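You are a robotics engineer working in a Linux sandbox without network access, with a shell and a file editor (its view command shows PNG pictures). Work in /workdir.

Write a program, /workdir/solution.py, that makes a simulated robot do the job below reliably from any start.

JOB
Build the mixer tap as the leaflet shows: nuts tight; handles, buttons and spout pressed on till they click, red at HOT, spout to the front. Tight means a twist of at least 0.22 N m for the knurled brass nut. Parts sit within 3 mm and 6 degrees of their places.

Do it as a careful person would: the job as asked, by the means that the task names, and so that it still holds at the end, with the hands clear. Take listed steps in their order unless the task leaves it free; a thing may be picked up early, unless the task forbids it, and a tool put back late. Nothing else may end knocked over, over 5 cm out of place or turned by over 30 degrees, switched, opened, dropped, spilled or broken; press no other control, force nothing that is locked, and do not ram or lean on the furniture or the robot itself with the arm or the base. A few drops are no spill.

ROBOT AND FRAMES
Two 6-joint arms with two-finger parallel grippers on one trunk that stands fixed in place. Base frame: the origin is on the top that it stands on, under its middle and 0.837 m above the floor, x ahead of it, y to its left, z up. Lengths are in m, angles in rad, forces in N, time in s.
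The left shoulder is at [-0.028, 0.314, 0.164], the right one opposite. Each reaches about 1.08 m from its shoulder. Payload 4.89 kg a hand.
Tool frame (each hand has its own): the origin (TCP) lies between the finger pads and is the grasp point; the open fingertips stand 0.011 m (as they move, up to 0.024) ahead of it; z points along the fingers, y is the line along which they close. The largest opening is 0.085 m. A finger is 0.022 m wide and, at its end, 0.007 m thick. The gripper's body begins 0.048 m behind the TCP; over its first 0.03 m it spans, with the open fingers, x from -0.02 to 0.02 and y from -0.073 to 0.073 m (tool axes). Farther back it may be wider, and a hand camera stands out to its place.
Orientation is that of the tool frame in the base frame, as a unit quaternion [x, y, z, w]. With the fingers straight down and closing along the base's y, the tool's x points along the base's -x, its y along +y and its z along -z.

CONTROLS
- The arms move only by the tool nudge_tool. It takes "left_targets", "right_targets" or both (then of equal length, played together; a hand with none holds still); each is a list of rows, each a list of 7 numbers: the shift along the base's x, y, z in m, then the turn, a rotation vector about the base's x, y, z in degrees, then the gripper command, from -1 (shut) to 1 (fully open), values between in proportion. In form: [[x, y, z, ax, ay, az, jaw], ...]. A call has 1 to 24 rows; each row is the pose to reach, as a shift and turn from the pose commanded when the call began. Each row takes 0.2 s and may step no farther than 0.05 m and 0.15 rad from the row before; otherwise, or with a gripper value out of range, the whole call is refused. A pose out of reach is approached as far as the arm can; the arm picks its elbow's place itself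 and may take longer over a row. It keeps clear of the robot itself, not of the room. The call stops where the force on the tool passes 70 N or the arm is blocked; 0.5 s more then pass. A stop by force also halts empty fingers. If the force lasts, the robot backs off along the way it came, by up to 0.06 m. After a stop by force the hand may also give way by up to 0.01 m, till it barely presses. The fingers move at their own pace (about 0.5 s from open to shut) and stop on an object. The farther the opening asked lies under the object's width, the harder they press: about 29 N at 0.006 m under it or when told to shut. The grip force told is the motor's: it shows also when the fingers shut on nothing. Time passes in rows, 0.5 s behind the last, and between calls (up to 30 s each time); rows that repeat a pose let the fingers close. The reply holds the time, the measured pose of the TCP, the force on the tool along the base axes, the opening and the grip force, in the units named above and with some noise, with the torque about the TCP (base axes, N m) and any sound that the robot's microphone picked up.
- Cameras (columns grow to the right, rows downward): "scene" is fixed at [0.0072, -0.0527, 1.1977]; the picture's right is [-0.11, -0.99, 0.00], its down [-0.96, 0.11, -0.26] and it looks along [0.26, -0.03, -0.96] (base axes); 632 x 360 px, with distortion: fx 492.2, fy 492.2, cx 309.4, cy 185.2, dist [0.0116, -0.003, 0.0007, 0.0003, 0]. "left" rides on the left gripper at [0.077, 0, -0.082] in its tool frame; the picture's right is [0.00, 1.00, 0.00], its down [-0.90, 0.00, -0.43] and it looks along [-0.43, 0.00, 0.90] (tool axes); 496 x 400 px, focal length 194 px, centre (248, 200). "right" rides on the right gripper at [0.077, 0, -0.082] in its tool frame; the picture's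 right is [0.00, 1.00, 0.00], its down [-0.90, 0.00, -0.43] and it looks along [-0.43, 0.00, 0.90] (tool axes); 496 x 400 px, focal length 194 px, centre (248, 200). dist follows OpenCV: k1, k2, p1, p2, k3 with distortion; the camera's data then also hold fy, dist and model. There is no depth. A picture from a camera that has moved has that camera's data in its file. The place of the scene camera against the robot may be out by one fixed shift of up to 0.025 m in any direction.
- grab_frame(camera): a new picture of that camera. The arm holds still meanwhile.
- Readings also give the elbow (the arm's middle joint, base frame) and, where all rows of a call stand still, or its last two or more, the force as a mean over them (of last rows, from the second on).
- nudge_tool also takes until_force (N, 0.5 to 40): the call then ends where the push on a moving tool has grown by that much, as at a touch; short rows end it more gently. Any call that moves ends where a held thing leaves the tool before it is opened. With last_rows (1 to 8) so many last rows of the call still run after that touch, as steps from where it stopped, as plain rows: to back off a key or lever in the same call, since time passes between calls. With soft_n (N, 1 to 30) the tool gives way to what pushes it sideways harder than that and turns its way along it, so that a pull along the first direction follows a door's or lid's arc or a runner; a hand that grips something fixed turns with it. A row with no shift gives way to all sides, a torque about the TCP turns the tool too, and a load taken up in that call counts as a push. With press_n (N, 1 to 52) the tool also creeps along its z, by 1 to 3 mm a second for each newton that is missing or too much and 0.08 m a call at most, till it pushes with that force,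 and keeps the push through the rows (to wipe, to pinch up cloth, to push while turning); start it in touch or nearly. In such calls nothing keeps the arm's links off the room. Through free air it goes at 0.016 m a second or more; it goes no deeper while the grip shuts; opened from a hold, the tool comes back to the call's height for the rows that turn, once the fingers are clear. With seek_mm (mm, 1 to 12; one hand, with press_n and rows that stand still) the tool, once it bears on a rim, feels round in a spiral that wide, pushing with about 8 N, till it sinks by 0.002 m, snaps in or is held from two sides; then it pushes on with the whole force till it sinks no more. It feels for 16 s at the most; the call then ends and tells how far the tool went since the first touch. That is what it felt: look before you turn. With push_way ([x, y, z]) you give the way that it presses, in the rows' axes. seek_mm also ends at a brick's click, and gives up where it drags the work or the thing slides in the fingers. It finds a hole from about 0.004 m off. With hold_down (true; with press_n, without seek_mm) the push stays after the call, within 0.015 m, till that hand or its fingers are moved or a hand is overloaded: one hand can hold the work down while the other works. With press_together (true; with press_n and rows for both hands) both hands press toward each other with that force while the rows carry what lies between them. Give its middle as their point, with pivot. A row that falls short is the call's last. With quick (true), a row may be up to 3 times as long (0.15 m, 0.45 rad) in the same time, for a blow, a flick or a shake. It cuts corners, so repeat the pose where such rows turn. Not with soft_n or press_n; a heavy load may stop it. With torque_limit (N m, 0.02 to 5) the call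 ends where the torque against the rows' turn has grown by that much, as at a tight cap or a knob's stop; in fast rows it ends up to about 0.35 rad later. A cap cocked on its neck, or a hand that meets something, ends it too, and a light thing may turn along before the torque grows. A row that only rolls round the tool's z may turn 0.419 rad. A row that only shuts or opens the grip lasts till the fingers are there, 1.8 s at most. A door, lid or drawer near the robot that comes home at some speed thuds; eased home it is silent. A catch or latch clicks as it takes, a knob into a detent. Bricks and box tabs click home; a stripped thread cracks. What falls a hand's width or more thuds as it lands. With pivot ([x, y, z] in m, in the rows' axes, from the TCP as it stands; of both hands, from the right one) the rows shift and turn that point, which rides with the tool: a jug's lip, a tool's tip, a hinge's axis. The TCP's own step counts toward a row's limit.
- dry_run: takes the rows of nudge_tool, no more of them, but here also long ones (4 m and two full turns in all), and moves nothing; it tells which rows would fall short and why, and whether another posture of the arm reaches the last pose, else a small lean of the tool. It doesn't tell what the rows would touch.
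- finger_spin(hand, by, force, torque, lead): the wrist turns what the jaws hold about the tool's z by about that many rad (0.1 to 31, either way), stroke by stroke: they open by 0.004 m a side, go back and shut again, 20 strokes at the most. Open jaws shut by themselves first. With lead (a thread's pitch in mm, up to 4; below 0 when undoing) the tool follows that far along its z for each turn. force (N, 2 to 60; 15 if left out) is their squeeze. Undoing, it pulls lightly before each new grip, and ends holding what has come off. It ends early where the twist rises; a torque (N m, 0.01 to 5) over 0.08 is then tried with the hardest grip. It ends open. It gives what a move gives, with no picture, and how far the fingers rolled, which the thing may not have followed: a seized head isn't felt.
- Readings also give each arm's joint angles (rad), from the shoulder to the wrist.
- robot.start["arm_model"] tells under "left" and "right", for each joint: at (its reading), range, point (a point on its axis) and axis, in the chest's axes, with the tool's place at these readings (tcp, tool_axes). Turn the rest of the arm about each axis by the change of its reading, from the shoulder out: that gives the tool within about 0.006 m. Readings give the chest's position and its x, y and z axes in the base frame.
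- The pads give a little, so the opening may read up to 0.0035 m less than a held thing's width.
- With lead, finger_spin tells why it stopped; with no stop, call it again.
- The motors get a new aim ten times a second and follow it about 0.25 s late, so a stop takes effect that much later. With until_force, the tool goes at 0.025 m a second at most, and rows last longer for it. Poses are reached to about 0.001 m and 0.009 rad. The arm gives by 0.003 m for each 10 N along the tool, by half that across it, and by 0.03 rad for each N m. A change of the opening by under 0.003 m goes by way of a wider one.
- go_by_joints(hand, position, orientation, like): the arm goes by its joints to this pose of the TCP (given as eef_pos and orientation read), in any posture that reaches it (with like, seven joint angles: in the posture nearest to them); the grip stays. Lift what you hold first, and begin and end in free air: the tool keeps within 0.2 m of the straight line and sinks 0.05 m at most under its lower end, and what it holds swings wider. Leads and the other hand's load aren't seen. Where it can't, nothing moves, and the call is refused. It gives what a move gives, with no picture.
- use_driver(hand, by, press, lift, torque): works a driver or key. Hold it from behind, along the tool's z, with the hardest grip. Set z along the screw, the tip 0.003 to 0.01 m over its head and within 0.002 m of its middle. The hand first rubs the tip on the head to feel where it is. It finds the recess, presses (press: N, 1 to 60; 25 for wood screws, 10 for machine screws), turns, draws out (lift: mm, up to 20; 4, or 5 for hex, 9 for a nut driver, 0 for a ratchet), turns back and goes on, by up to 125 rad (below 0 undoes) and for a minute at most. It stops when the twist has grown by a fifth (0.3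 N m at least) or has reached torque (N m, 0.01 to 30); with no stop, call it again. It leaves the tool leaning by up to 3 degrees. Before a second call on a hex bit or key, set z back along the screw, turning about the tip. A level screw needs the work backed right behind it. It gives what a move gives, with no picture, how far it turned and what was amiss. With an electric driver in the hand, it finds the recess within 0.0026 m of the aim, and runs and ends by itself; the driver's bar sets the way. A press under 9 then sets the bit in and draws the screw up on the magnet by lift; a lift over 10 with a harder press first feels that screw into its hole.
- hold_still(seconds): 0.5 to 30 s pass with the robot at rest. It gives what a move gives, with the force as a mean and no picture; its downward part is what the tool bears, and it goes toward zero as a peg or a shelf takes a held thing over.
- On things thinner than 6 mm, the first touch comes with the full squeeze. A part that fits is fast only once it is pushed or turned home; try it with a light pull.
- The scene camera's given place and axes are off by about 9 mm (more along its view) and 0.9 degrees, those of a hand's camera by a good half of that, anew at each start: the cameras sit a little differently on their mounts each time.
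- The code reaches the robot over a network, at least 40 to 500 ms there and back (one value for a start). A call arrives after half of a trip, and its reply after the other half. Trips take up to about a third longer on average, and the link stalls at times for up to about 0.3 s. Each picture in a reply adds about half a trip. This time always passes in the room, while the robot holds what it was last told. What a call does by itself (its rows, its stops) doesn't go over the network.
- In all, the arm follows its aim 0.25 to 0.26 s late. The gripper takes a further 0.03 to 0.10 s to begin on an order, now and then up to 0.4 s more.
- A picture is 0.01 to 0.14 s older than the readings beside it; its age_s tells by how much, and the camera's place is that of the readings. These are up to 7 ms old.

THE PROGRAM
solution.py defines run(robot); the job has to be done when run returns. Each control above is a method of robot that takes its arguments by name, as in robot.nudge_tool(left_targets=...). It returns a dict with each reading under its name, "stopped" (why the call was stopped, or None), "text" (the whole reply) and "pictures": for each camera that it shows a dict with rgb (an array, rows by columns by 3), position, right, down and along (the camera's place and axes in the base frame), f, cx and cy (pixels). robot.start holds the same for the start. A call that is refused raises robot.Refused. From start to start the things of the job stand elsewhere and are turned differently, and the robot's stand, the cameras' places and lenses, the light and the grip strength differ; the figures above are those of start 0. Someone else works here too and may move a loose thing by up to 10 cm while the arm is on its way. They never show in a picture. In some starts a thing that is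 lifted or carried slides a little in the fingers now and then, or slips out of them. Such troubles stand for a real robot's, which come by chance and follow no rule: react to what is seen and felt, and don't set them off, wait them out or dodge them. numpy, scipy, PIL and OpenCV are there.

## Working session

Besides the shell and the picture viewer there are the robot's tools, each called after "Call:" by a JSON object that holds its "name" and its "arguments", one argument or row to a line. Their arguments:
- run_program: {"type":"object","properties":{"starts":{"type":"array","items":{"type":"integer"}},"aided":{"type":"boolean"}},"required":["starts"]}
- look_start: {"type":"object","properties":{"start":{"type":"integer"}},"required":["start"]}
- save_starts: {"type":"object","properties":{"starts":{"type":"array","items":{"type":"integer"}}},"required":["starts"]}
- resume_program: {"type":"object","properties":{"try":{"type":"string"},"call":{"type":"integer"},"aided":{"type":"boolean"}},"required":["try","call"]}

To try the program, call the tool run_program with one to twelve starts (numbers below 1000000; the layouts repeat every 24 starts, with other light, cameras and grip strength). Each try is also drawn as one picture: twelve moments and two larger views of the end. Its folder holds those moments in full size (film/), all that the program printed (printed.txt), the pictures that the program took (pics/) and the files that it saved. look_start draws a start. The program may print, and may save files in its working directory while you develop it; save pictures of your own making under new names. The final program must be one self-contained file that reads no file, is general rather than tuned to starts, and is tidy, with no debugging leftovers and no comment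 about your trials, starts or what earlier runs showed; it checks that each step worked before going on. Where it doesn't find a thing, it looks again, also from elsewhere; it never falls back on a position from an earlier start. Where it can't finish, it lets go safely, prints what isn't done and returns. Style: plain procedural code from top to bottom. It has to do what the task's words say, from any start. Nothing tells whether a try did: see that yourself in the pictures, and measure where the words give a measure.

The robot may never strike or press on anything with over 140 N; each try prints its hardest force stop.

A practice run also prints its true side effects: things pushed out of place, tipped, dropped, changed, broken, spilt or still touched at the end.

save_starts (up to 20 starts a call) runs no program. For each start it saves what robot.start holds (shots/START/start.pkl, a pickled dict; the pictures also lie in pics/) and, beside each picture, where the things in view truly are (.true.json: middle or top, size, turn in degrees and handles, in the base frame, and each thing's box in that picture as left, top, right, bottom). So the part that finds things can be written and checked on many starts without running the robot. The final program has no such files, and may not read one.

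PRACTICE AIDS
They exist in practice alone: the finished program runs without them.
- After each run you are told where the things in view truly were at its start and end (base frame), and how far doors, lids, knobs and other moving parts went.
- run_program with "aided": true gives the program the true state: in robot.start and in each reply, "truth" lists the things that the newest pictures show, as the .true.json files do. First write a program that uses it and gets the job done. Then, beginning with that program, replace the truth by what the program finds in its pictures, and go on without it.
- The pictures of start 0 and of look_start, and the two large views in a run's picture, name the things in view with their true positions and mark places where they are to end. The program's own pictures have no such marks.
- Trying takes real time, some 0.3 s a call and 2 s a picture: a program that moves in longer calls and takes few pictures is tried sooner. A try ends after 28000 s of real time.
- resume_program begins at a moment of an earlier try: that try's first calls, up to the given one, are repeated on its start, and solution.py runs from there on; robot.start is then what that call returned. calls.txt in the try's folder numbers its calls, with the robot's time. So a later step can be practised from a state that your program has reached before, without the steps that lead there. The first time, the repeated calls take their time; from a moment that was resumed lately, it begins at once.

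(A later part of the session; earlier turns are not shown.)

```bash
cd /workdir && wc -l src/*.py devtail.py && cat src/j_grip.py
```

```text
    87 src/a_head.py
   141 src/b_robot.py
    91 src/c_kit.py
    76 src/d_room.py
   245 src/e_move.py
   125 src/f_cam.py
   100 src/g_fit.py
   314 src/h_find.py
   122 src/i_look.py
   247 src/j_grip.py
   465 src/k_steps.py
    69 src/z_run.py
   126 devtail.py
  2208 total


# ---------------------------------------------------------------- choosing a grip

# For each kind (mm): its width in the fingers, how near to its foot they may come, and the top of the band that they can hold.
GRIPS = {kind: np.array(measures) * MM for kind, measures in {
    "seal": (18, 1.5, 3.5), "cartridge": (17.8, 12.5, 26), "riser": (15, 55, 100), "nut": (35.4, 3, 15), "cover": (44, 5, 19),
    "handle": (37, 9, 22), "hub": (18, 0, 9), "red button": (17.6, 2.5, 9), "blue button": (17.6, 2.5, 9), "spring": (24, 30, 60),
    "collar": (28, 2.5, 10), "spout": (16, 52, 85)}.items()}
ENOUGH_ROOM, LEAST_ROOM, RELEASE, MOST_LEAN = 0.005, 0.002, 0.009, 62 * DEG
# The tilts (degrees) at which a part may be let go, with their drawbacks: it stands, drops onto its foot, or lies ready to be stood up.
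LAYINGS = {"cartridge": [(0, 0), (14, 0.001)], "riser": [(0, 0)], "spring": [(0, 0)], "spout": [], "handle": [(0, 0), (16, 0.001), (62, 0.01), (78, 0.011)]}
SQUAT_LAYINGS = [(0, 0), (15, 0.0005), (32, 0.0015), (78, 0.01), (93, 0.011)]


def hold_for(part):
    """What the fingers take hold of: the part, or the hub of a handle that lies upside down."""
    return "hub" if part.kind == "handle" and tilt_of(part.axes) > 100 * DEG else part.kind


def grip_poses(hold, lean, ahead, rise, step=15):
    """Tool poses in a part's frame, from each side that it allows; the fingertips' middle is ahead of its axis by so much."""
    width, low, _ = GRIPS[hold]
    between_arms = range(45, 360, 90)
    sides = np.array({"handle": between_arms, "hub": between_arms, "spout": (0, 180, 90, 270)}.get(hold, range(0, 360, step))) * DEG
    tools = pointing(sides, lean)
    tips = heading(sides) * ahead * np.sign(lean) + UP * (low + rise + PAD_HALF_WIDTH * abs(np.sin(lean)))
    return tips - tools[..., 2] * tip_reach(width), tools


def grips_for(part, deep=False):
    """The ways to hold a part as (drawback, lean, ahead, rise), best first; if deep, also those that reach past its foot.

    The drawback counts against the room round the hand.
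    """
    width, low, top = GRIPS[hold_for(part)]
    axis, tilt, grips = np.arange(low, top, 0.2 * MM)[:, None] * UP, tilt_of(part.axes), []
    leans = np.array([0, 7, 15, 25, 35, 45, 60, 75, 90, 105, 120, 135, 180]) * DEG
    for lean, ahead, rise in itertools.product([*leans, *-leans[1:-1]], np.array([0, 3.5, 7] + [-3.5] * deep) * MM,
                                               np.array([0, 3, 12] + [-3, -6, -9] * deep) * MM):
        tcps, tools = grip_poses(hold_for(part), lean, ahead, rise)
        on_pad = (axis - tcps[0]) @ tools[0]
        held = ((abs(on_pad[:, 0]) < PAD_HALF_WIDTH) & (on_pad[:, 2] < tip_reach(width))).sum() * 0.2 * MM / min(top - low, 0.012)
        slant = abs(abs(lean) - tilt)
        if held > 0.5 and (lean or not ahead) and slant < MOST_LEAN and (part.kind != "cartridge" or abs(lean) < 91 * DEG):
            awkward = 0.003 * slant ** (2 if tilt > 1 else 1) + 0.006 * abs(lean) * (hold_for(part) == "handle") + 0.0003 * (lean < 0)
            grips.append((awkward + 0.003 * (1 - min(held, 1)) + 0.05 * (abs(ahead) + abs(rise)), lean, ahead, rise))
    return sorted(grips)


def room_for(hand, joints, width, parts):
    """For each posture, the room round the hand and the arm; -1 where it meets the robot."""
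    return np.where(robot_gap(hand, joints, width, PARKED[other(hand)]) > 0, np.min(scene_gaps(hand, joints, width, parts), 0), -1)


def obstacles(parts, handled):
    """These things; those being handled are known best, so the hand may come nearer to them."""
    shrunk = [thing(part.kind, part.origin, part.axes) for part in handled]
    for part in shrunk:
        part.shape = SimpleNamespace(**{**vars(part.shape), "balls": part.shape.balls - [0, 0, 0, 0.003]})
    return [part for part in parts if not any(part is each for each in handled)] + shrunk


def approaches(hand, part, poses, width, parts, height=0.08):
    """These grips on a part, each with the arm's posture and the least room on the way straight down from this much higher."""
    axes = frame_about(part.axes[:, 2]) if is_round(part) else part.axes
    tcps, tools, rises = part.origin + poses[0] @ axes.T, axes @ poses[1], np.array([0, 0.01, 0.025, *np.linspace(0.045, height, 3)])
    joints = joints_for(hand, tcps[:, None] + rises[:, None] * UP, np.repeat(tools[:, None], len(rises), 1))
    fair = (abs(np.diff(joints, axis=1)) < 0.6).all((1, 2)) & (tools[:, 2, 2] < np.where(tcps[:, 2] > 0.17, 0.05, -0.45))
    rooms = np.where(fair & (abs(tools[:, 2, 1]) < (0.18 if is_round(part) else 0.55)), 2 * ENOUGH_ROOM, -1.0)
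    for k in range(len(rises)):
        clear = rooms > LEAST_ROOM
        if clear.any():
            rooms[clear] = np.minimum(rooms[clear], room_for(hand, joints[clear, k], width, parts))
    return SimpleNamespace(tcps=tcps, tools=tools, rolls=np.nan_to_num(joints[:, 0, 5]), joints=np.nan_to_num(joints[:, 0]),
                           rooms=np.where(rooms > LEAST_ROOM, rooms, -1))


def stack_under(place):
    return [part for part in now.tap[1:] if length(level(part.origin - place)) < 0.02]


def top_over(place):
    """The height of what stands at a place."""
    return max([place[2]] + [part.origin[2] + part.shape.height for part in stack_under(place)])


def holds(part, deep=False):
    """Each way to hold a part with each hand and opening, as (drawback, hand, opening, grip)."""
    width = GRIPS[hold_for(part)][0]
    return [(drawback + 0.0005 * (hand != now.busy) + 0.0015 * (spare < 0.01), hand, width + spare, tuple(grip))
            for drawback, *grip in grips_for(part, deep) for hand in (now.busy, other(now.busy)) for spare in (0.014, 0.008)]


def ways_to_take(part, hand, opening, grip):
    """The approaches to a part in this grip; the room counts for less where one like it has failed."""
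    ways = approaches(hand, part, grip_poses(hold_for(part), *grip), opening, obstacles(things(), [part]))
    for tcp, tool in now.failed:
        alike = (length(ways.tcps - tcp) < 0.012) & (dot(ways.tools, tool).sum(1) > 2.8)
        ways.rooms[alike] = np.minimum(ways.rooms[alike], ENOUGH_ROOM) - 0.004
    return ways


def out_from_neck(tools):
    """In the spout's frame, the level shift that takes a finger out from under its neck; none where the neck runs between the fingers."""
    return -0.028 * unit(level(tools[..., 2])) * (abs(tools[..., 0, 1:2]) > 0.5)


def ways_to_seat(hand, poses, seat, parts):
    drop, parts = max(0.08, top_over(seat.origin) + 0.03 - seat.origin[2]), obstacles(parts, stack_under(seat.origin))
    ways = [approaches(hand, shifted(seat, 0.002 * UP), (poses[0] + shift, poses[1]), GRIPS[seat.kind][0] + RELEASE, parts, drop)
            for shift in [0] + [out_from_neck(poses[1])] * (seat.kind == "spout")]
    ways[0].rooms = np.minimum(ways[0].rooms, ways[-1].rooms)
    return ways[0]


def plan_fitting(part, seat):
    """The hand, opening and tool poses with the most room for taking a part up and putting it on its seat; None if there are none."""
    best, least = None, -0.1
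    for drawback, hand, opening, grip in holds(part):
        drawback += 0.02 * max(abs(grip[0]) - MOST_LEAN, 0)
        if ENOUGH_ROOM - drawback <= least or abs(grip[0]) > (91 * DEG if part.kind == "spout" else MOST_LEAN):
            continue
        takes = ways_to_take(part, hand, opening, grip)
        if takes.rooms.max() - drawback <= least:
            continue
        puts = ways_to_seat(hand, grip_poses(part.kind, *grip), seat, without(things(), part))
        rooms = np.minimum(takes.rooms[:, None], puts.rooms)
        if part.kind == "spout":
            rooms = np.where(np.eye(4), rooms - [0, 0.0005, 0.003, 0.003], -1)
        rolls = abs(takes.rolls[:, None] - puts.rolls) + abs(takes.rolls[:, None] - joints_of(hand)[5])
        merits = 5 * np.minimum(rooms, ENOUGH_ROOM) + takes.rooms[:, None] + puts.rooms - 0.0005 * rolls
        i, j = np.unravel_index(merits.argmax(), merits.shape)
        if min(rooms[i, j], ENOUGH_ROOM) - drawback > least:
            least = min(rooms[i, j], ENOUGH_ROOM) - drawback
            best = SimpleNamespace(part=part, hand=hand, opening=opening, grip=grip, merit=least, tcp=takes.tcps[i], tool=takes.tools[i],
                                   last_tool=puts.tools[j], to_seat=True)
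    return best


def free_spots(part):
    """Clear, flat places between the tray and the tap or on the tray, the roomier and nearer first."""
    corners = now.tray.origin + (now.tray.shape.slab * [[1, 1, 0], [-1, 1, 0], [-1, -1, 0], [1, -1, 0]]) @ now.tray.axes.T
    hull = cv2.convexHull(np.float32([*corners, now.tap[0].origin])[:, :2].copy())
    spots = np.array([cell for cell in CELLS[::4, ::4].reshape(-1, 3) if cv2.pointPolygonTest(hull, tuple(cell[:2]), True) > 0.02])
    balls = balls_of(without(things(), part))
    gaps = cdist(spots[:, :2], balls[:, :2]) - balls[:, 3]
    merits = np.minimum(gaps.min(1), 0.045) + 0.3 * np.minimum(gaps[:, balls[:, 2] > 0.02].min(1), 0.1) - 0.03 * length(spots - part.origin)
    merits[(gaps.min(1) < 0.024) | on_slab(now.tap[0], spots) | (room_gap(spots + 0.1 * UP) < 0.08)] = -1
    chosen = []
    for k in np.argsort(-merits):
        if merits[k] > -1 and len(chosen) < 4 and all(length(level(spots[k] - spot)) > 0.05 for spot in chosen):
            chosen.append(spots[k] + ground_height(spots[k]) * UP)
    return chosen


def opening_to_lay(load, width):
    """How wide the fingers open to let go of a load that may topple; a handle's arms must fall past them."""
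    return max(width + 0.014, 0.056 * (load.kind == "handle"))


def ways_to_lay(hand, load, width, lean, spot, parts):
    """The approaches, one for each heading, that put a load's middle on a spot with the tool at this lean; and how far it then drops."""
    tools, balls = pointing(np.arange(24) * 15 * DEG, lean), balls_of([load])
    bottom, tips = (balls[:, :3] @ tools[0, 2] - balls[:, 3]).min(), (hand_corners(width) @ tools[0, 2]).min()
    height = -min(bottom, tips - 0.002)
    ways = approaches(hand, thing(load.kind, spot), (height * UP - level(tools @ middle_of(load)), tools), opening_to_lay(load, width), parts)
    cramped = ball_gap(carried(ways.tcps, tools, balls[:, :3]), balls[:, 3], balls_near(parts, spot[None], 0.12)) < 0.008
    ways.rooms[cramped], ways.drop = -1, height + bottom
    return ways


def room_to_stand_up(lying, spot, parts):
    """For parts that lie on a spot with their tops toward these headings, whether a hand can come at them from that side."""
    tools = pointing(lying, -50 * DEG)
    poses = 0.012 * UP - tools[..., 2] * 0.024, tools
    return np.any([approaches(hand, thing("seal", spot), poses, 0.05, parts).rooms > 0 for hand in HANDS], 0)


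def plan_relay(part):
    """A move that stands an awkward part on a free spot, or else lays it there so that it can be stood up next; None if there is none."""
    tilt, spots, parts, width = tilt_of(part.axes), free_spots(part), without(things(), part), GRIPS[hold_for(part)][0]
    layings = [(end * DEG, cost) for end, cost in LAYINGS.get(part.kind, SQUAT_LAYINGS) if end == 0 or end * DEG < tilt - 0.25 * (end > 45)]
    layings += [(tilt, 0.02)] * bool(tilt > 0.7)
    options = [(drawback + cost + 0.003 * (abs(grip[0]) - end) ** 2, np.copysign(1, grip[0]) * (abs(grip[0]) - end), end, hand, opening, grip)
               for drawback, hand, opening, grip in holds(part, bool(part.shape.height < 0.04)) for end, cost in layings]
    best, least, known = None, -0.1, {}
    for drawback, lean, end, hand, opening, grip in sorted(options):
        if ENOUGH_ROOM - drawback <= least or abs(lean) > MOST_LEAN:
            continue
        if (hand, opening, grip) not in known:
            known[hand, opening, grip] = ways_to_take(part, hand, opening, grip)
        takes = known[hand, opening, grip]
        i = (takes.rooms - 0.0002 * abs(takes.rolls - joints_of(hand)[5])).argmax()
        load = shifted(part, -takes.tools[i].T @ takes.tcps[i], takes.tools[i].T)
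        for spot in spots:
            if min(takes.rooms[i], ENOUGH_ROOM) - drawback > least:
                puts = ways_to_lay(hand, load, width, lean, spot, parts)
                if 0.7 < end < 2 and puts.rooms.max() > 0:
                    puts.rooms[~room_to_stand_up(bearing(puts.tools @ load.axes[:, 2]), spot, parts)] = -1
                j = (puts.rooms - 0.0005 * abs(puts.rolls - takes.rolls[i])).argmax()
                merit = min(takes.rooms[i], puts.rooms[j], ENOUGH_ROOM) - drawback - 0.2 * puts.drop
                if merit > least:
                    least, best = merit + 0.0005, SimpleNamespace(part=part, hand=hand, opening=opening, grip=grip, to_seat=False,
                                                                  tcp=takes.tcps[i], tool=takes.tools[i], last_tcp=puts.tcps[j], last_tool=puts.tools[j])
    return best


def plan_dragging(part):
    """For a part that the fingers can't get round: a hand's pose with the shut fingertips on it, and a shift that frees it."""
    balls, parts, shifts = balls_of([part]), without(things(), part), ring(0.04, 0, 16)
    tops = balls[:, :3] + balls[:, 3:] * UP
    tops = tops[tops[:, 2] > tops[:, 2].max() - 0.005]
    top = tops.mean(0) if is_round(part) else tops[length(level(tops - middle_of(part))).argmin()]
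    around = balls_of(parts)
    around = around[around[:, 2] > balls[:, 2].min() + 0.002]
    gaps = np.array([ball_gap(balls[:, :3] + share * shifts[:, None], balls[:, 3], around) for share in (0.15, 0.5, 1)]).T
    merits = np.minimum(gaps, [0.003, 0.005, 0.04]) @ [5, 3, 1] - 0.2 * length(top + shifts - (now.tray.origin + now.tap[0].origin) / 2)
    for shift, lean, hand in itertools.product(shifts[np.argsort(-merits)[:8]], np.array([0, 15, -15]) * DEG, (now.busy, other(now.busy))):
        tools = pointing(np.arange(24) * 15 * DEG, lean)
        poses = PAD_HALF_WIDTH * abs(np.sin(lean)) * UP - tools[..., 2] * tip_reach(0), tools
        ways = [approaches(hand, thing("seal", top + share * shift), poses, 0, parts) for share in (0, 0.5, 1)]
        rooms = np.min([way.rooms for way in ways], 0)
        best = (rooms - 0.0005 * abs(ways[0].rolls - joints_of(hand)[5])).argmax()
        if rooms[best] > 0:
            return SimpleNamespace(part=part, hand=hand, tcp=ways[0].tcps[best], tool=tools[best], shift=shift)
    return None


def plan_turning(nut):
    """The hand and the tool poses round a nut's foot, clockwise, of the longest stroke that there is room for."""
    best, most, parts = None, 0, obstacles(things(), stack_under(nut.origin)[:1] + [nut])
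    for lean, hand in itertools.product(np.array([0, 27, 35, -27, -35]) * DEG, (now.busy, other(now.busy))):
        ease = 1 - 0.3 * abs(lean) - 0.1 * (hand != now.busy)
        if 11 * ease > most:
            tcps, tools = grip_poses("nut", lean, 0.004, 0, step=10)
            ways = approaches(hand, nut, (tcps[::-1], tools[::-1]), GRIPS["nut"][0] + RELEASE, parts, top_over(nut.origin) - 0.03)
            roomy = ways.rooms > 0.0035
            onward = roomy & np.roll(roomy, -1) & (abs(np.roll(ways.joints, -1, 0) - ways.joints) < 0.45).all(1)
            counts = np.array([np.append(np.roll(onward, -first), False).argmin() for first in range(36)])
            first, count = counts.argmax(), counts.max()
            if count >= 4 and min(count, 11) * ease > most:
                stroke = (first + max(count - 12, 0) // 2 + np.arange(min(count, 12) + 1)) % 36
                most, best = min(count, 11) * ease, (hand, ways.tcps[stroke] - nut.origin, ways.tools[stroke])
    if not best:
        raise Trouble("there is no room to turn the nut")
    return best
```

```bash
cd /workdir && cat src/a_head.py src/c_kit.py
```

```text
"""Builds the two-handle mixer tap in the order of its leaflet."""
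import itertools
import re
from types import SimpleNamespace

import cv2
import numpy as np
from scipy.ndimage import maximum_filter
from scipy.optimize import least_squares
from scipy.spatial.distance import cdist
from scipy.spatial.transform import Rotation

MM = 0.001
DEG = np.pi / 180
EX, EY, UP = np.eye(3)
HANDS = ("left", "right")
now = SimpleNamespace()  # what the program knows of the robot and of the things round it


class Trouble(Exception):
    """A step did not work; it may be tried again."""


def length(v):
    return np.linalg.norm(v, axis=-1)


def unit(v):
    return v / (length(v)[..., None] + 1e-12)


def dot(a, b):
    return (a * b).sum(-1)


def wrap(angle, period=2 * np.pi):
    return (angle + period / 2) % period - period / 2


def turn(vector):
    return Rotation.from_rotvec(vector).as_matrix()


def turn_between(start, end):
    return Rotation.from_matrix(end @ start.T).as_rotvec()


def heading(angle):
    return np.stack([np.cos(angle), np.sin(angle), 0.0 * angle], -1)


def bearing(v):
    return np.arctan2(v[..., 1], v[..., 0])


def level(v):
    return v * [1, 1, 0]


def frame_about(axis):
    """Axes with this z and a level y."""
    hinge = np.cross(UP, axis)
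    hinge = unit(hinge) if length(hinge) > 1e-6 else EY
    return np.column_stack([np.cross(hinge, axis), hinge, axis])


def tilt_of(axes):
    return np.arccos(np.clip(axes[2, 2], -1, 1))


def pointing(yaw, lean=0.0):
    """Tool axes: fingers down, leaning toward the yaw; the camera is on the far side from it."""
    ahead, lean = heading(np.asarray(yaw, float)), np.asarray(lean, float)[..., None]
    x, z = -ahead * np.cos(lean) - UP * np.sin(lean), ahead * np.sin(lean) - UP * np.cos(lean)
    return np.stack([x, np.cross(z, x), z], -1)


def ring(radius, height, count=48):
    return radius * heading(np.arange(count) * 2 * np.pi / count) + height * UP


def spread(corners, step):
    """Points on the line through the corners, at most a step apart."""
    corners = np.asarray(corners, float)
    legs = [np.linspace(a, b, int(np.ceil(length(b - a) / step)), endpoint=False) for a, b in zip(corners, corners[1:])]
    return np.vstack(legs + [corners[-1:]])



# ---------------------------------------------------------------- the kit

def shape(pieces=(), loops=(), rods=(), slab=None, studs=(), bore=((-1, 0),)):
    """A shape from measures in mm, its foot at the origin.

    pieces: convex round bodies as (radius, height) from below; loops: further edges that show; rods: (end, end, radius);
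    slab: half length, half width and height of a flat base; studs: (x, y, radius, top) of what stands on it;
    bore: its hollow as (radius, height) from below.
    """
    balls = [with_radius(ring(r, z, int(r + 3)), 0.0) for piece in pieces for r, z in spread(piece, 8)]
    balls += [with_radius(spread([a, b], r), r) for a, b, r in rods]
    balls += [with_radius(ring(r, z, int(r + 3)) + [x, y, 0], 0.0) for x, y, r, top in studs for z in np.arange(top, 12, -8)]
    if slab:
        rim = np.array([(1, 1, 1), (-1, 1, 1), (-1, -1, 1), (1, -1, 1), (1, 1, 1)]) * slab
        loops, balls = [spread(rim, 10)[:-1], *loops], balls + [with_radius(spread(rim, 6), 0.0)]
    balls = np.vstack(balls) * MM
    low, high = (balls[:, :3] - balls[:, 3:]).min(0), (balls[:, :3] + balls[:, 3:]).max(0)
    return SimpleNamespace(pieces=[np.array(piece) * MM for piece in pieces], loops=[loop * MM for loop in loops],
                           rods=[(np.array(a) * MM, np.array(b) * MM, r * MM) for a, b, r in rods], slab=slab and np.array(slab) * MM,
                           bore=np.array(bore) * MM, balls=balls, middle=(low + high) / 2, height=high[2],
                           size=(length(balls[:, :3] - (low + high) / 2) + balls[:, 3]).max())


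FOOT = [[(9, 0), (9, 8)], [(12.5, 8), (12.5, 10.5)]]
SWAN_NECK = [(0, 0, 30)] + [(52 - 52 * np.cos(a), 0, 63 + 52 * np.sin(a)) for a in np.linspace(0, np.pi, 9)] + [(104, 0, 56)]
CROSS = [EX, EY, -EX, -EY]
BUTTON = shape([[(8.8, 0), (8.8, 8.5), (7.8, 10)]], [ring(4.3, 0)])
PEDESTALS = np.array([(-97.5, 119 - 60 * k, 19) for k in range(5)])
SHAPES = {
    "seal": shape([[(8.6, 0), (9, 0.6), (9, 5.4), (8.6, 6)]], [ring(3.8, 6), ring(3.8, 0)]),
    "riser": shape(FOOT + [[(7.5, 10.5), (7.5, 102)]], [ring(7.5, 102)]),
    "cartridge": shape(FOOT + [[(8.9, 10.5), (8.9, 26), (8.3, 26.6)], [(3.9, 26.6), (3.9, 52), (3.2, 52.6)]]),
    "nut": shape([[(18, 0), (18, 14.3), (17.3, 15)]], [ring(17.7, 14.7), ring(10, 15), ring(10, 12), ring(13.7, 0), ring(17.7, 0)],
                 bore=[(13.7, 11.9), (9.8, 12)]),
    "cover": shape([[(22, 0), (22, 17), (21, 23), (18, 28), (13, 32.5), (8, 34)]], [ring(4.7, 34), ring(21.5, 0)],
                   bore=[(20.5, 17), (16.5, 28), (4.7, 33)]),
    "handle": shape([[(9, 0), (9, 22), (8, 23)], [(3.5, 23), (3.5, 29)]], [ring(8.9, 0), ring(4.6, 0)],
                    rods=[(way * a + 17 * UP, way * 22.5 + 17 * UP, r) for way in CROSS for a, r in ((10, 3.7), (22.45, 5.8))]),
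    "red button": BUTTON,
    "blue button": BUTTON,
    "spring": shape([[(12, 0), (12, 60)]], [ring(9, 60), ring(9, 0)]),
    "collar": shape([[(14, 0), (14, 10)]], [ring(14, 10), ring(14, 0), ring(8.5, 10), ring(8.5, 0)], bore=[(8.5, 0)]),
    "spout": shape([[(12, 0), (12, 24)]], [ring(10, z) + 104 * EX for z in (35, 54)],
                   [(a, b, 8) for a, b in zip(SWAN_NECK, SWAN_NECK[1:])] + [((104, 0, 41), (104, 0, 50), 10)]),
    "socket": shape([[(25, 14), (25, 16.5), (22, 20)], [(22, 20), (22, 43.6)], [(13, 45.5), (13, 56)]],
                    [ring(22, 43.6), ring(13, 56), ring(10.3, 56)]),
    "plate": shape(slab=(120, 55, 12), loops=[ring(8.5, 12) + [x, -38, 0] for x in (-90, 90)],
                   rods=[((18 * k, 0, 28), (58 * k, 0, 28), 12) for k in (-1, 1)]),
    "tray": shape(slab=(128.5, 149, 10), studs=[(x, y, r, top + pin) for x, y, top in PEDESTALS for r, pin in ((6, 0), (3, 6))]
                  + [(97.5, y, 13, 16) for y in (123, 73, 24)] + [(32.5, y, 15, 13) for y in (114, 38)] + [(32.5, y, 3.5, 26) for y in (-36, -115)]
                  + [(-32.5, y, 10, 13) for y in (118, 56, -7, -64)] + [(-32.5, -123, 8, 28), (97.5, -28, 7, 30), (97.5, -132, 8, 44)]),
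}
SOCKET_SPACING, RED_DOT, BLUE_DOT = 0.076, np.array([-0.09, -0.038, 0]), np.array([0.09, -0.038, 0])


def thing(kind, origin, axes=np.eye(3)):
    return SimpleNamespace(kind=kind, shape=SHAPES[kind], origin=np.asarray(origin, float), axes=axes)


def shifted(part, shift, spin=np.eye(3), pivot=np.zeros(3)):
    return thing(part.kind, pivot + shift + spin @ (part.origin - pivot), spin @ part.axes)


def upended(part):
    return shifted(part, np.zeros(3), turn(part.axes[:, 0] * np.pi), middle_of(part))


def without(parts, part):
    return [each for each in parts if each is not part]


def middle_of(part):
    return part.origin + part.axes @ part.shape.middle


def balls_of(parts):
    return np.vstack([np.zeros((0, 4))] + [with_radius(p.origin + p.shape.balls[:, :3] @ p.axes.T, p.shape.balls[:, 3]) for p in parts])


def inside(form, points, skin):
    """Which points, in a shape's own frame, lie deeper than the skin in it."""
    radii, found = np.hypot(points[..., 0], points[..., 1]), np.zeros(points.shape[:-1], bool)
    for piece in form.pieces:
        found |= radii < np.interp(points[..., 2], piece[:, 1], piece[:, 0], left=0, right=0) - skin
    found &= radii > np.interp(points[..., 2], form.bore[:, 1], form.bore[:, 0]) + skin
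    for a, b, radius in form.rods:
        along = np.clip((points - a) @ (b - a) / dot(b - a, b - a), 0, 1)
        found |= length(points - a - along[..., None] * (b - a)) < radius - skin
    return found
```

```bash
cd /workdir && cat src/k_steps.py
```

```text
# ---------------------------------------------------------------- taking and setting down

def look_closer(hand, plan):
    """The part as the hand sees it from over its place."""
    view, others = view_from(hand, plan.tcp, plan.tool), without(things(), plan.part)
    (part,) = slide([view], [plan.part], [EX, EY], 0.004, others)
    if abs(part.axes[2, 2]) > 0.995:
        part, score = right_way_up([view], part, others, (1.5, 1, 0.7))
    else:
        (part,), score = fit([view], [part], [EX, EY], [UP], others)
    now.loose, (edges, colour) = without(now.loose, plan.part), LEAST_LIKENESS[part.kind]
    if score < 0.85 * edges or colour_match([view], part) < 0.15 * colour and not times_doubted(part):
        now.lost_at, now.mirages = middle_of(part), now.mirages + [plan.part]
        raise Trouble(f"the {part.kind} is not where it was")
    now.loose.append(part)
    if dot(part.axes[:, 2], plan.part.axes[:, 2]) < -0.9:
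        raise Trouble(f"the {part.kind} lies the other way up")
    return part


def take(plan):
    hand, hold = plan.hand, hold_for(plan.part)
    width, now.jaw[hand] = GRIPS[hold][0], plan.opening
    now.failed.append((plan.tcp, plan.tool))
    part = look_closer(hand, plan)
    spin = part.axes @ plan.part.axes.T
    plan.tcp, plan.tool = part.origin + spin @ (plan.tcp - plan.part.origin), spin @ plan.tool
    now.plan, now.lost_at, plan.part, plan.least_width = plan, middle_of(part), part, width - 0.0045
    straight(hand, level(plan.tcp) + now.aim[hand][0] * UP, plan.tool)
    come_down(hand, plan.tcp, plan.tool)
    set_jaw(hand, 0)
    if not plan.least_width < width_of(hand) < width + (0.0095 if hold == "handle" and not plan.to_seat else 0.0035):
        let_go(hand, max(plan.opening, width_of(hand) + RELEASE))
        raise Trouble(f"the fingers did not get the {part.kind}")
    tcp, tool = pose_of(hand)
    load = shifted(part, -tool.T @ tcp, tool.T)
    load = shifted(load, np.zeros(3), turn(turn_between(load.axes, plan.tool.T @ part.axes) * [1, 0, 1]), tip_reach(width) * UP)
    now.loose, now.load, now.lost_at = without(now.loose, part), shifted(load, -load.origin * EY), None
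    now.failed.pop()
    straight(hand, now.aim[hand][0] + 0.02 * UP, step=0.005)


def let_go(hand, opening):
    now.load = None
    set_jaw(hand, opening)
    lift_clear(hand)


def tool_for(goal, tool):
    """The tool's axes, near to these, in which it holds its load as the goal stands."""
    tool = Rotation.align_vectors(goal.axes[None, :, 2], (tool @ now.load.axes)[None, :, 2])[0].as_matrix() @ tool
    if not is_round(goal):
        x = goal.axes.T @ tool @ now.load.axes[:, 0]
        tool = turn(-goal.axes[:, 2] * wrap(bearing(x), np.pi / 2)) @ tool
    return tool


def shifted_load(view):
    """How the load sits in the tool, if the view clearly shows that it has slid down or swung in the fingers; else None."""
    (held,), view.held = view.held, []
    pads, hinge, (_, low, top) = view.tcp + 0.018 * view.tool[:, 2], view.tool[:, 1], GRIPS[held.kind]
    choices = [(fit([view], [held], [], blurs=(0.7,))[1] + 0.11, None)]
    for swing, drop in itertools.product(np.arange(-42, 43, 14) * DEG, np.arange(0, min(top - low, 0.021), 0.005)):
        if held.kind not in ("seal", "spout") and (not swing or drop < 0.006):
            guess = shifted(held, -drop * UP, turn(hinge * swing), pads)
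            (part,), score = fit([view], slide([view], [guess], [UP], 0.003), [UP], [hinge] * bool(swing), about=pads)
            if part.origin[2] < held.origin[2] - 0.0022 or length(turn_between(part.axes, held.axes)) > 0.1:
                choices.append((score - 0.1 * bool(swing), shifted(part, -view.tool.T @ view.tcp, view.tool.T)))
    view.held = [held]
    return max(choices, key=lambda choice: choice[0])[1]


def refit_load(view):
    """Follows a shift of the load that this view shows, and a second one against another background too. Tells whether there is one."""
    first = shifted_load(view)
    second = first and shifted_load(view_from(view.hand, view.tcp + 0.02 * (UP - np.sign(view.tool[0, 1]) * view.tool[:, 1]), view.tool))
    agreed = bool(second) and length(first.origin - second.origin) < 0.007
    if agreed:
        now.load = second
    return agreed


def set_down(hand, tcp, tool):
    """Lowers the load toward this pose till it touches, and lets go."""
    go(hand, tcp, tool)
    for above, step in ((0.008, 0.004), (-0.008, 0.0012), (-0.04, 0.002)):
        if not straight(hand, tcp + above * UP, step=step, until_force=3):
            break
    ease_off(hand)
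    part = held_part(hand)
    now.loose.append(part)
    now.lost_at = middle_of(part)
    let_go(hand, opening_to_lay(now.load, width_of(hand)))


def put_aside(hand):
    """Stands the load on a free spot, as nearly upright as the arm can; failing that, and a spout, it goes back to where it was taken."""
    upright = np.arctan2(-now.load.axes[0, 2], -now.load.axes[2, 2])
    spots = free_spots(held_part(hand)) if now.load.kind != "spout" and abs(upright) < np.pi / 2 else []
    for share, spot in itertools.product((1, 0.5, 0), spots):
        ways = ways_to_lay(hand, now.load, width_of(hand), share * upright, spot, things())
        best = (ways.rooms - 0.0005 * abs(ways.rolls - joints_of(hand)[5])).argmax()
        if ways.rooms[best] > 0:
            return set_down(hand, ways.tcps[best], ways.tools[best])
    tool = tool_for(now.plan.part, now.plan.tool)
    set_down(hand, now.plan.part.origin - tool @ now.load.origin, tool)


def drag(plan):
    hand, now.jaw[plan.hand] = plan.hand, 0.0
    part = look_closer(hand, plan)
    tcp, now.lost_at = plan.tcp + part.origin - plan.part.origin, middle_of(part) + plan.shift / 2
    come_down(hand, tcp + 0.008 * UP, plan.tool)
    if not straight(hand, tcp - 0.008 * UP, step=0.0012, until_force=3):
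        press(hand, 6)
        straight(hand, now.aim[hand][0] + plan.shift, step=0.004, until_force=9)
        now.loose = without(now.loose, part) + [shifted(part, level(pose_of(hand)[0] - tcp))]
    lift_clear(hand)


def look_for_lost():
    """Looks at the place where something has moved or gone, if there is one."""
    place, now.lost_at = now.lost_at, None
    if place is not None:
        look_again(place, views_round(place))


# ---------------------------------------------------------------- the job

HOT, MIDDLE, COLD = 1, 2, 3
STATION_NAMES = {HOT: "at HOT", MIDDLE: "in the middle", COLD: "at COLD"}
STEPS = [("seal", HOT), ("seal", MIDDLE), ("seal", COLD), ("cartridge", HOT), ("cartridge", COLD), ("riser", MIDDLE),
         ("nut", HOT), ("nut", COLD), ("nut", MIDDLE), ("cover", HOT), ("cover", COLD), ("handle", HOT), ("handle", COLD),
         ("red button", HOT), ("blue button", COLD), ("spring", MIDDLE), ("collar", MIDDLE), ("spout", MIDDLE)]
# For each kind, heights of its foot (mm): under which it has passed all rims, where the fingers let go, where it ends; and the push (N).
SEATS = {kind: np.array(measures) * [MM, MM, MM, 1] for kind, measures in {
    "seal": (58.7, 55.5, 42, 0), "cartridge": (52, 48, 48, 14), "riser": (52, 48, 48, 14), "nut": (56, 53, 48.5, 5),
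    "cover": (50, 46, 46, 5), "handle": (88, 82, 82, 10), "red button": (109, 105, 105, 10), "blue button": (109, 105, 105, 10),
    "spring": (67.7, 63.5, 63.5, 0), "collar": (127.7, 123.5, 123.5, 0), "spout": (144, 134, 134, 12)}.items()}
# The least likeness of a fitted part's edges and of its colour.
SEATED_LIKENESS = {"cartridge": (0.52, 0.3), "riser": (0.5, 0.1), "nut": (0.58, 0.45), "cover": (0.35, 0.25), "handle": (0.27, 0.2),
                   "red button": (0.5, 0.15), "blue button": (0.5, 0.15), "spring": (0.36, 0.1), "collar": (0.42, 0.1), "spout": (0.33, 0.2)}
CLICKING = ("handle", "red button", "blue button", "spout")
ASIDES = [0.62 * MM * np.sqrt(k + 0.3) * heading(2.4 * k) for k in range(44)]  # a spiral that covers a disc evenly
THREAD_PITCH, HALF_DOWN, TIGHT, AMPLY_TIGHT, TIGHTEST = 0.0015, 0.0505, 0.22, 0.29, 0.34


def seat_of(kind, station, height):
    axes = now.tap[0].axes @ turn(UP * -np.pi / 2 * (kind == "spout"))
    return thing(kind, level(now.tap[station].origin) + height * UP, axes)


def fitted(kind, station):
    return next((part for part in stack_under(now.tap[station].origin) if part.kind == kind), None)


def views_of_station(station):
    place = level(now.tap[station].origin)
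    return views_round(place + top_over(place) * UP)


def perched(views, kind, station):
    """A part that the views show on its station, seated or hanging higher up; None if they show none."""
    heights = np.arange(SEATS[kind][2], top_over(level(now.tap[station].origin)) + 0.004, 0.005)
    found = [measure(views, seat_of(kind, station, height), now.tap) for height in heights]
    found = [(sureness(views, part, score), part) for part, score in found if part.origin[2] > 0.04 and not overlap(part, now.tap)]
    sure, part = max(found, key=lambda pair: pair[0], default=(0, None))
    return part if sure > 0.9 else None


def look_on_station(kind, station):
    """Looks whether a part that is nowhere else has fallen onto its station."""
    views, seat = views_of_station(station), seat_of(kind, station, SEATS[kind][2])
    if views and kind == "seal":
        now.tap += [seat] * bool(seal_shows(views, seat))
    elif views:
        now.loose += filter(None, [perched(views, kind, station)])


def fetch(kind, station):
    """Takes up a part of this kind in a grip that it can be fitted from; one that lies on the tap goes first.

    An awkward part is first set down elsewhere, or dragged clear.
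    """
    for _ in range(6):
        if not loose(kind):
            survey()
        parts = [part for part in loose(kind) if on_slab(now.tap[0], middle_of(part))] or loose(kind)
        seat = seat_of(kind, station, SEATS[kind][1])
        plans = [plan_fitting(part, seat) for part in parts if tilt_of(part.axes) < 4 * DEG or kind == "spout"]
        if any(plans):
            return take(max(filter(None, plans), key=lambda plan: plan.merit))
        if plan := next(filter(None, map(plan_relay, sorted(parts, key=lambda part: tilt_of(part.axes)))), None):
            take(plan)
            set_down(plan.hand, plan.last_tcp, plan.last_tool)
        elif plan := next(filter(None, map(plan_dragging, parts)), None):
            drag(plan)
        else:
            break
        look_for_lost()
    now.loose, now.mirages = [part for part in now.loose if part.kind != kind], []
    raise Trouble(f"no {kind} can be got hold of")


def sight_tap(view):
    if not refit_tap([view]):
        now.lost_at = now.tap[0].origin
        raise Trouble("the tap is not where it was")


def guide_at(view, station):
    """The part at a station whose axis the next one has to follow, as this view shows it."""
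    guide = fitted("riser", station) or fitted("cartridge", station) or now.tap[station]
    others = without(now.tap, guide)
    if guide.kind == "riser":
        (seen,), score = fit([view], [guide], [], [EX, EY], others, (3, 1.5, 1, 0.7), guide.origin)
    elif fitted("nut", station):
        return now.tap[station]
    else:
        (seen,), score = fit([view], [guide], [EX, EY], [], others)
    return seen if score > 0.35 else guide


def sight_station(hand, seat, station):
    """Looks past the load at its station, and gives the part there that is to guide it."""
    tool, place = now.plan.last_tool, now.tap[station].origin
    foot = level(place) + (top_over(place) + 0.02) * UP - 0.03 * unit(level(tool[:, 0]))
    view = view_from(hand, foot - tool @ now.load.origin, tool)
    if refit_load(view):
        tool = seat.axes.T @ tool_for(seat, tool)
        if ways_to_seat(hand, (-(tool @ now.load.origin)[None], tool[None]), seat, things()).rooms[0] < 0:
            now.plan.to_seat = False
            raise Trouble(f"the {seat.kind} has shifted too far in the fingers")
    sight_tap(view)
    return guide_at(view, station)


def topple_seal(hand, tcp, way):
    """Brushes the load's foot along this way across a socket's rim, to lay a seal flat that stands on edge in it."""
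    start = tcp - 0.018 * way
    for place, step in ((now.aim[hand][0] + 0.01 * UP, 0.005), (start + 0.007 * UP, 0.005)):
        straight(hand, place, step=step)
    if straight(hand, start, step=0.002, until_force=3):
        straight(hand, tcp + 0.002 * way, step=0.002, until_force=3)


def lower_onto(hand, tool, guide, station):
    """Lowers the load along its guide till it has passed all rims. Where it bears on one, it is lifted and tried a little to the side."""
    kind, socket = now.load.kind, level(now.tap[station].origin)
    (passed, seated, _, push), top = SEATS[kind], top_over(socket)

    def tcp_at(height):
        along = guide.origin + guide.axes[:, 2] * (height - guide.origin[2])
        return ((along + socket + height * UP) / 2 if kind == "nut" and height < 0.075 else along) - tool @ now.load.origin

    go(hand, tcp_at(top), tool)
    if not straight(hand, tcp_at(top + 0.012), tool, step=0.004, until_force=5):
        raise Trouble(f"something is in the way of the {kind}")
    if straight(hand, tcp_at(top + 0.003), tool, step=0.003, until_force=3.5):
        home_in(hand, tcp_at(top + 0.003), tool)
    lowest, centre, aside, asides = 1.0, np.zeros(3), np.zeros(3), list(ASIDES)
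    for attempt in range(len(ASIDES) if kind == "spout" else 26):
        touched = not straight(hand, tcp_at(seated - (0.007 if kind in CLICKING else 0.009)) + centre + aside, tool, step=0.0012, until_force=3.5)
        if not touched and not now.clicked:
            raise Trouble(f"the {kind} met no seat")
        if push and not now.clicked:
            press(hand, push)
        height, force = held_part(hand).origin[2], force_on(hand)
        if height < passed or now.clicked:
            return
        if height < lowest - 0.002:
            lowest, centre, aside, asides = height, centre + aside, np.zeros(3), list(ASIDES)
        if force[2] < 2 and length(level(force)) > 1.8:
            centre += 0.0006 * unit(level(force))
        elif force[2] > push / 2 or not push:
            if kind in ("cartridge", "riser") and height > top + 0.0015 and attempt < 5:
                topple_seal(hand, tcp_at(max(top + 0.0008, height - 0.003)), heading(now.chance.uniform(0, 2 * np.pi)))
            else:
                aside = asides.pop(0)
            lifted = level(now.aim[hand][0]) + tcp_at(height + 0.003) * UP
            play(hand, [(lifted, tool)] + [(tcp_at(height + 0.003) + centre + aside, tool)] * 2)
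    raise Trouble(f"the {kind} does not go down to its seat")


def press_home(hand, seat):
    """Presses the part between the fingers on till it clicks, and lets go; again where it is heard to spring loose. Tells whether it clicked.

    A loose spout sags forward on its pipe, so it is rocked back.
    """
    now.load, opening, went_on = None, GRIPS[seat.kind][0] + RELEASE, False
    press(hand, 14)
    tcp, tool = pose_of(hand)[0], now.aim[hand][1]
    for attempt in range(40):
        if attempt:
            play(hand, [(tcp + 0.0005 * UP, tool)] * 2)
            set_jaw(hand, 0)
            press(hand, 14)
        for push, rock in [(14, 1.5)] * 5 * (seat.kind == "spout") + [(21, 0)]:
            if not now.clicked:
                back = turn(-seat.axes[:, 1] * rock * DEG)
                press(hand, push, (seat.origin + back @ (now.aim[hand][0] - seat.origin), back @ now.aim[hand][1]))
        clicked, clicks, now.clicked, now.jaw[hand] = now.clicked, now.clicks, False, opening
        straight(hand, now.aim[hand][0] + 0.003 * UP, step=0.0011)
        stay(hand, 2)
        went_on |= clicked
        if now.clicks >= clicks and (clicked or attempt):
            break
    if seat.kind == "spout":
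        straight(hand, now.aim[hand][0] + seat.axes @ out_from_neck(seat.axes.T @ tool), step=0.005)
    lift_clear(hand)
    return went_on


def fit_part(kind, station):
    if not now.load:
        fetch(kind, station)
    hand = now.busy
    guide = sight_station(hand, seat_of(kind, station, SEATS[kind][1]), station)
    seat, now.clicked = seat_of(kind, station, SEATS[kind][1 if kind == "nut" else 2]), False
    lower_onto(hand, tool_for(seat, now.plan.last_tool), guide, station)
    if kind not in CLICKING:
        ease_off(hand)
    now.loose.append(seat)
    if kind not in CLICKING:
        let_go(hand, GRIPS[kind][0] + RELEASE)
    elif not press_home(hand, seat):
        raise Trouble(f"the {kind} does not click on")
    now.loose, now.tap = without(now.loose, seat), now.tap + [seat]


def press_sprung_parts():
    """While fewer parts are heard to be on than have been pressed on, grips and presses them again: the last one first, the buttons last."""
    pressed = [(kind, station) for kind, station in STEPS if kind in CLICKING and fitted(kind, station)]
    for kind, station in 2 * sorted(pressed[::-1], key=lambda step: "button" in step[0]):
        if now.clicks < len(pressed) and (plan := plan_fitting(fitted(kind, station), fitted(kind, station))):
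            now.jaw[plan.hand], now.clicked = plan.opening, False
            sight_tap(view_from(plan.hand, plan.tcp, plan.tool))
            come_down(plan.hand, plan.tcp + fitted(kind, station).origin - plan.part.origin, plan.tool)
            set_jaw(plan.hand, 0)
            press_home(plan.hand, fitted(kind, station))
    if now.clicks < len(pressed):
        raise Trouble("a part that has sprung loose does not click on again")


def seal_shows(views, seal):
    """Whether a seal's colour shows in the part of its socket's bore that the views see."""
    points, reds = level(seal.origin) + ring(0.0065, 0.048, 24), []
    for view in views:
        at_rim = points + (view.place - points) * 0.008 / (view.place[2] - 0.048)
        shown = in_sight(view, points) & (length(level(at_rim - seal.origin)) < 0.0097)
        reds += list((sample(view.planes, project(view, points)[None])[0] - now.tint[view.hand])[shown, 1])
    return len(reds) > 3 and np.median(reds) > 0.6


def shows_seated(views, kind, station):
    refit_tap(views)
    part = fitted(kind, station)
    if kind == "seal":
        return seal_shows(views, part)
    others, (edges, colour), leeway = without(now.tap, part), SEATED_LIKENESS[kind], {"nut": 0.004, "spring": 0.012}.get(kind, 0.0028)
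    (seen,), score = fit(views, slide(views, [part], [UP], 0.003, others), [UP], [], others)
    return score > edges and abs(seen.origin[2] - part.origin[2]) < leeway and colour_match(views, seen) > colour


def check_seated(kind, station):
    """Looks whether a fitted part is in its place; if it does not show there and turns up elsewhere, it counts as loose again."""
    if shows_seated([take_view(now.busy)], kind, station):
        return
    views = views_of_station(station)
    if not views or shows_seated(views, kind, station):
        return
    part, wanting = fitted(kind, station), missing(kind)
    now.tap = without(now.tap, part)
    seen = kind != "seal" and perched(views, kind, station)
    if not seen:
        look_again(part.origin, views)
    elif length(seen.origin - part.origin) > 0.004 or tilt_of(seen.axes) > 7 * DEG:
        now.loose.append(seen)
    if missing(kind) <= wanting:
        raise Trouble(f"the {kind} has not stayed in its place")
    if not seen:
        print(f"The {kind} {STATION_NAMES[station]} was felt to seat, but does not show well.")
    now.tap.append(seat_of(kind, station, part.origin[2]))


def twist_on(hand, axis):
    """The torque about the upright through this point with which the fingers turn clockwise."""
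    return now.reading[hand + "_torque"][2] + np.cross(pose_of(hand)[0] - axis, force_on(hand))[2]


def centre_stem(hand):
    """With the open fingers round a loose nut: feels where its middle is, and pinches the part that stands in it to just there.

    A part that is clamped out of the middle strains the handle or spout on it till that springs off.
    """
    start, opening = now.aim[hand], now.jaw[hand]
    set_jaw(hand, 0)
    ease_off(hand)
    tcp, tool = pose_of(hand)
    middle = tcp + 0.012 * tool[:, 2]
    set_jaw(hand, opening)

    def in_line():
        return abs(dot(middle - pose_of(hand)[0], pose_of(hand)[1][:, 1])) < 0.0002

    for _ in range(14):
        play(hand, [(tcp + 0.0155 * UP, tool)] * 2)
        if in_line():
            set_jaw(hand, 0)
            centred = in_line()
            set_jaw(hand, opening)
            if centred:
                break
    play(hand, [start] * 2)


def tighten(station):
    """Runs the nut down stroke by stroke, then twists it a little at a time till it bears the twist asked for."""
    hand, tcps, tools = plan_turning(fitted("nut", station))
    width, sweep, sink = GRIPS["nut"][0], (len(tcps) - 1) * 10 * DEG, THREAD_PITCH / (2 * np.pi)
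    now.jaw[hand] = width + RELEASE
    sight_tap(view_from(hand, fitted("nut", station).origin + tcps[0], tools[0]))
    nut = fitted("nut", station)
    foot, turned, twists = nut.origin.copy(), 0.0, []
    come_down(hand, foot + tcps[0], tools[0])

    def arc(start, end, step, sink=0.0):
        angles = np.linspace(start, end, int(np.ceil(abs(end - start) / step)) + 1)
        return [(foot + turn(-UP * angle) @ tcps[0] - UP * sink * (angle - start), turn(-UP * angle) @ tools[0]) for angle in angles[1:]]

    def stroke(snug):
        """Grips, turns, lets go and turns back. Gives the angle turned and the most twist that the nut bore at rest."""
        now.jaw[hand], most = 0.0, 0.0
        if snug:
            stay(hand, 2)
            for pose in arc(0, min(sweep, 44 * DEG), 4 * DEG):
                if most < TIGHTEST:
                    play(hand, [pose] * 3)
                    most = max(most, twist_on(hand, foot))
        else:
            play(hand, [now.aim[hand]] + arc(0, sweep, 7.6 * DEG, sink), torque_limit=0.15)
        angle, force, held = -turn_between(tools[0], pose_of(hand)[1])[2], level(force_on(hand)), width_of(hand)
        foot[:] += force * 0.0001 * (length(force) > 4) - UP * sink * angle * (foot[2] > SEATS["nut"][2])
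        nut.origin[2], now.jaw[hand] = foot[2], width + RELEASE
        play(hand, [now.aim[hand]] + arc(angle, 0, 14 * DEG) + [(foot + tcps[0], tools[0])], quick=True)
        if abs(held - width) > 0.004:
            raise Trouble("the fingers did not get the nut")
        return angle, most

    snug = False
    while max(twists, default=0) < (AMPLY_TIGHT if len(twists) < 4 else TIGHT + 0.02):
        if turned > 12 * np.pi or len(twists) > 7:
            raise Trouble("the nut does not get tight")
        height = foot[2]
        angle, twist = stroke(snug)
        if height > HALF_DOWN >= foot[2]:
            for ends in itertools.permutations((0, min(sweep, np.pi / 2))):
                play(hand, arc(*ends, 7.6 * DEG))
                centre_stem(hand)
        turned, twists = turned + max(angle, 0.3), twists + [twist] * bool(twist > 0.12)
        snug = twist > 0.12 if snug else angle < sweep - 6 * DEG
    nut.origin[2] = SEATS["nut"][2]
    lift_clear(hand)
```

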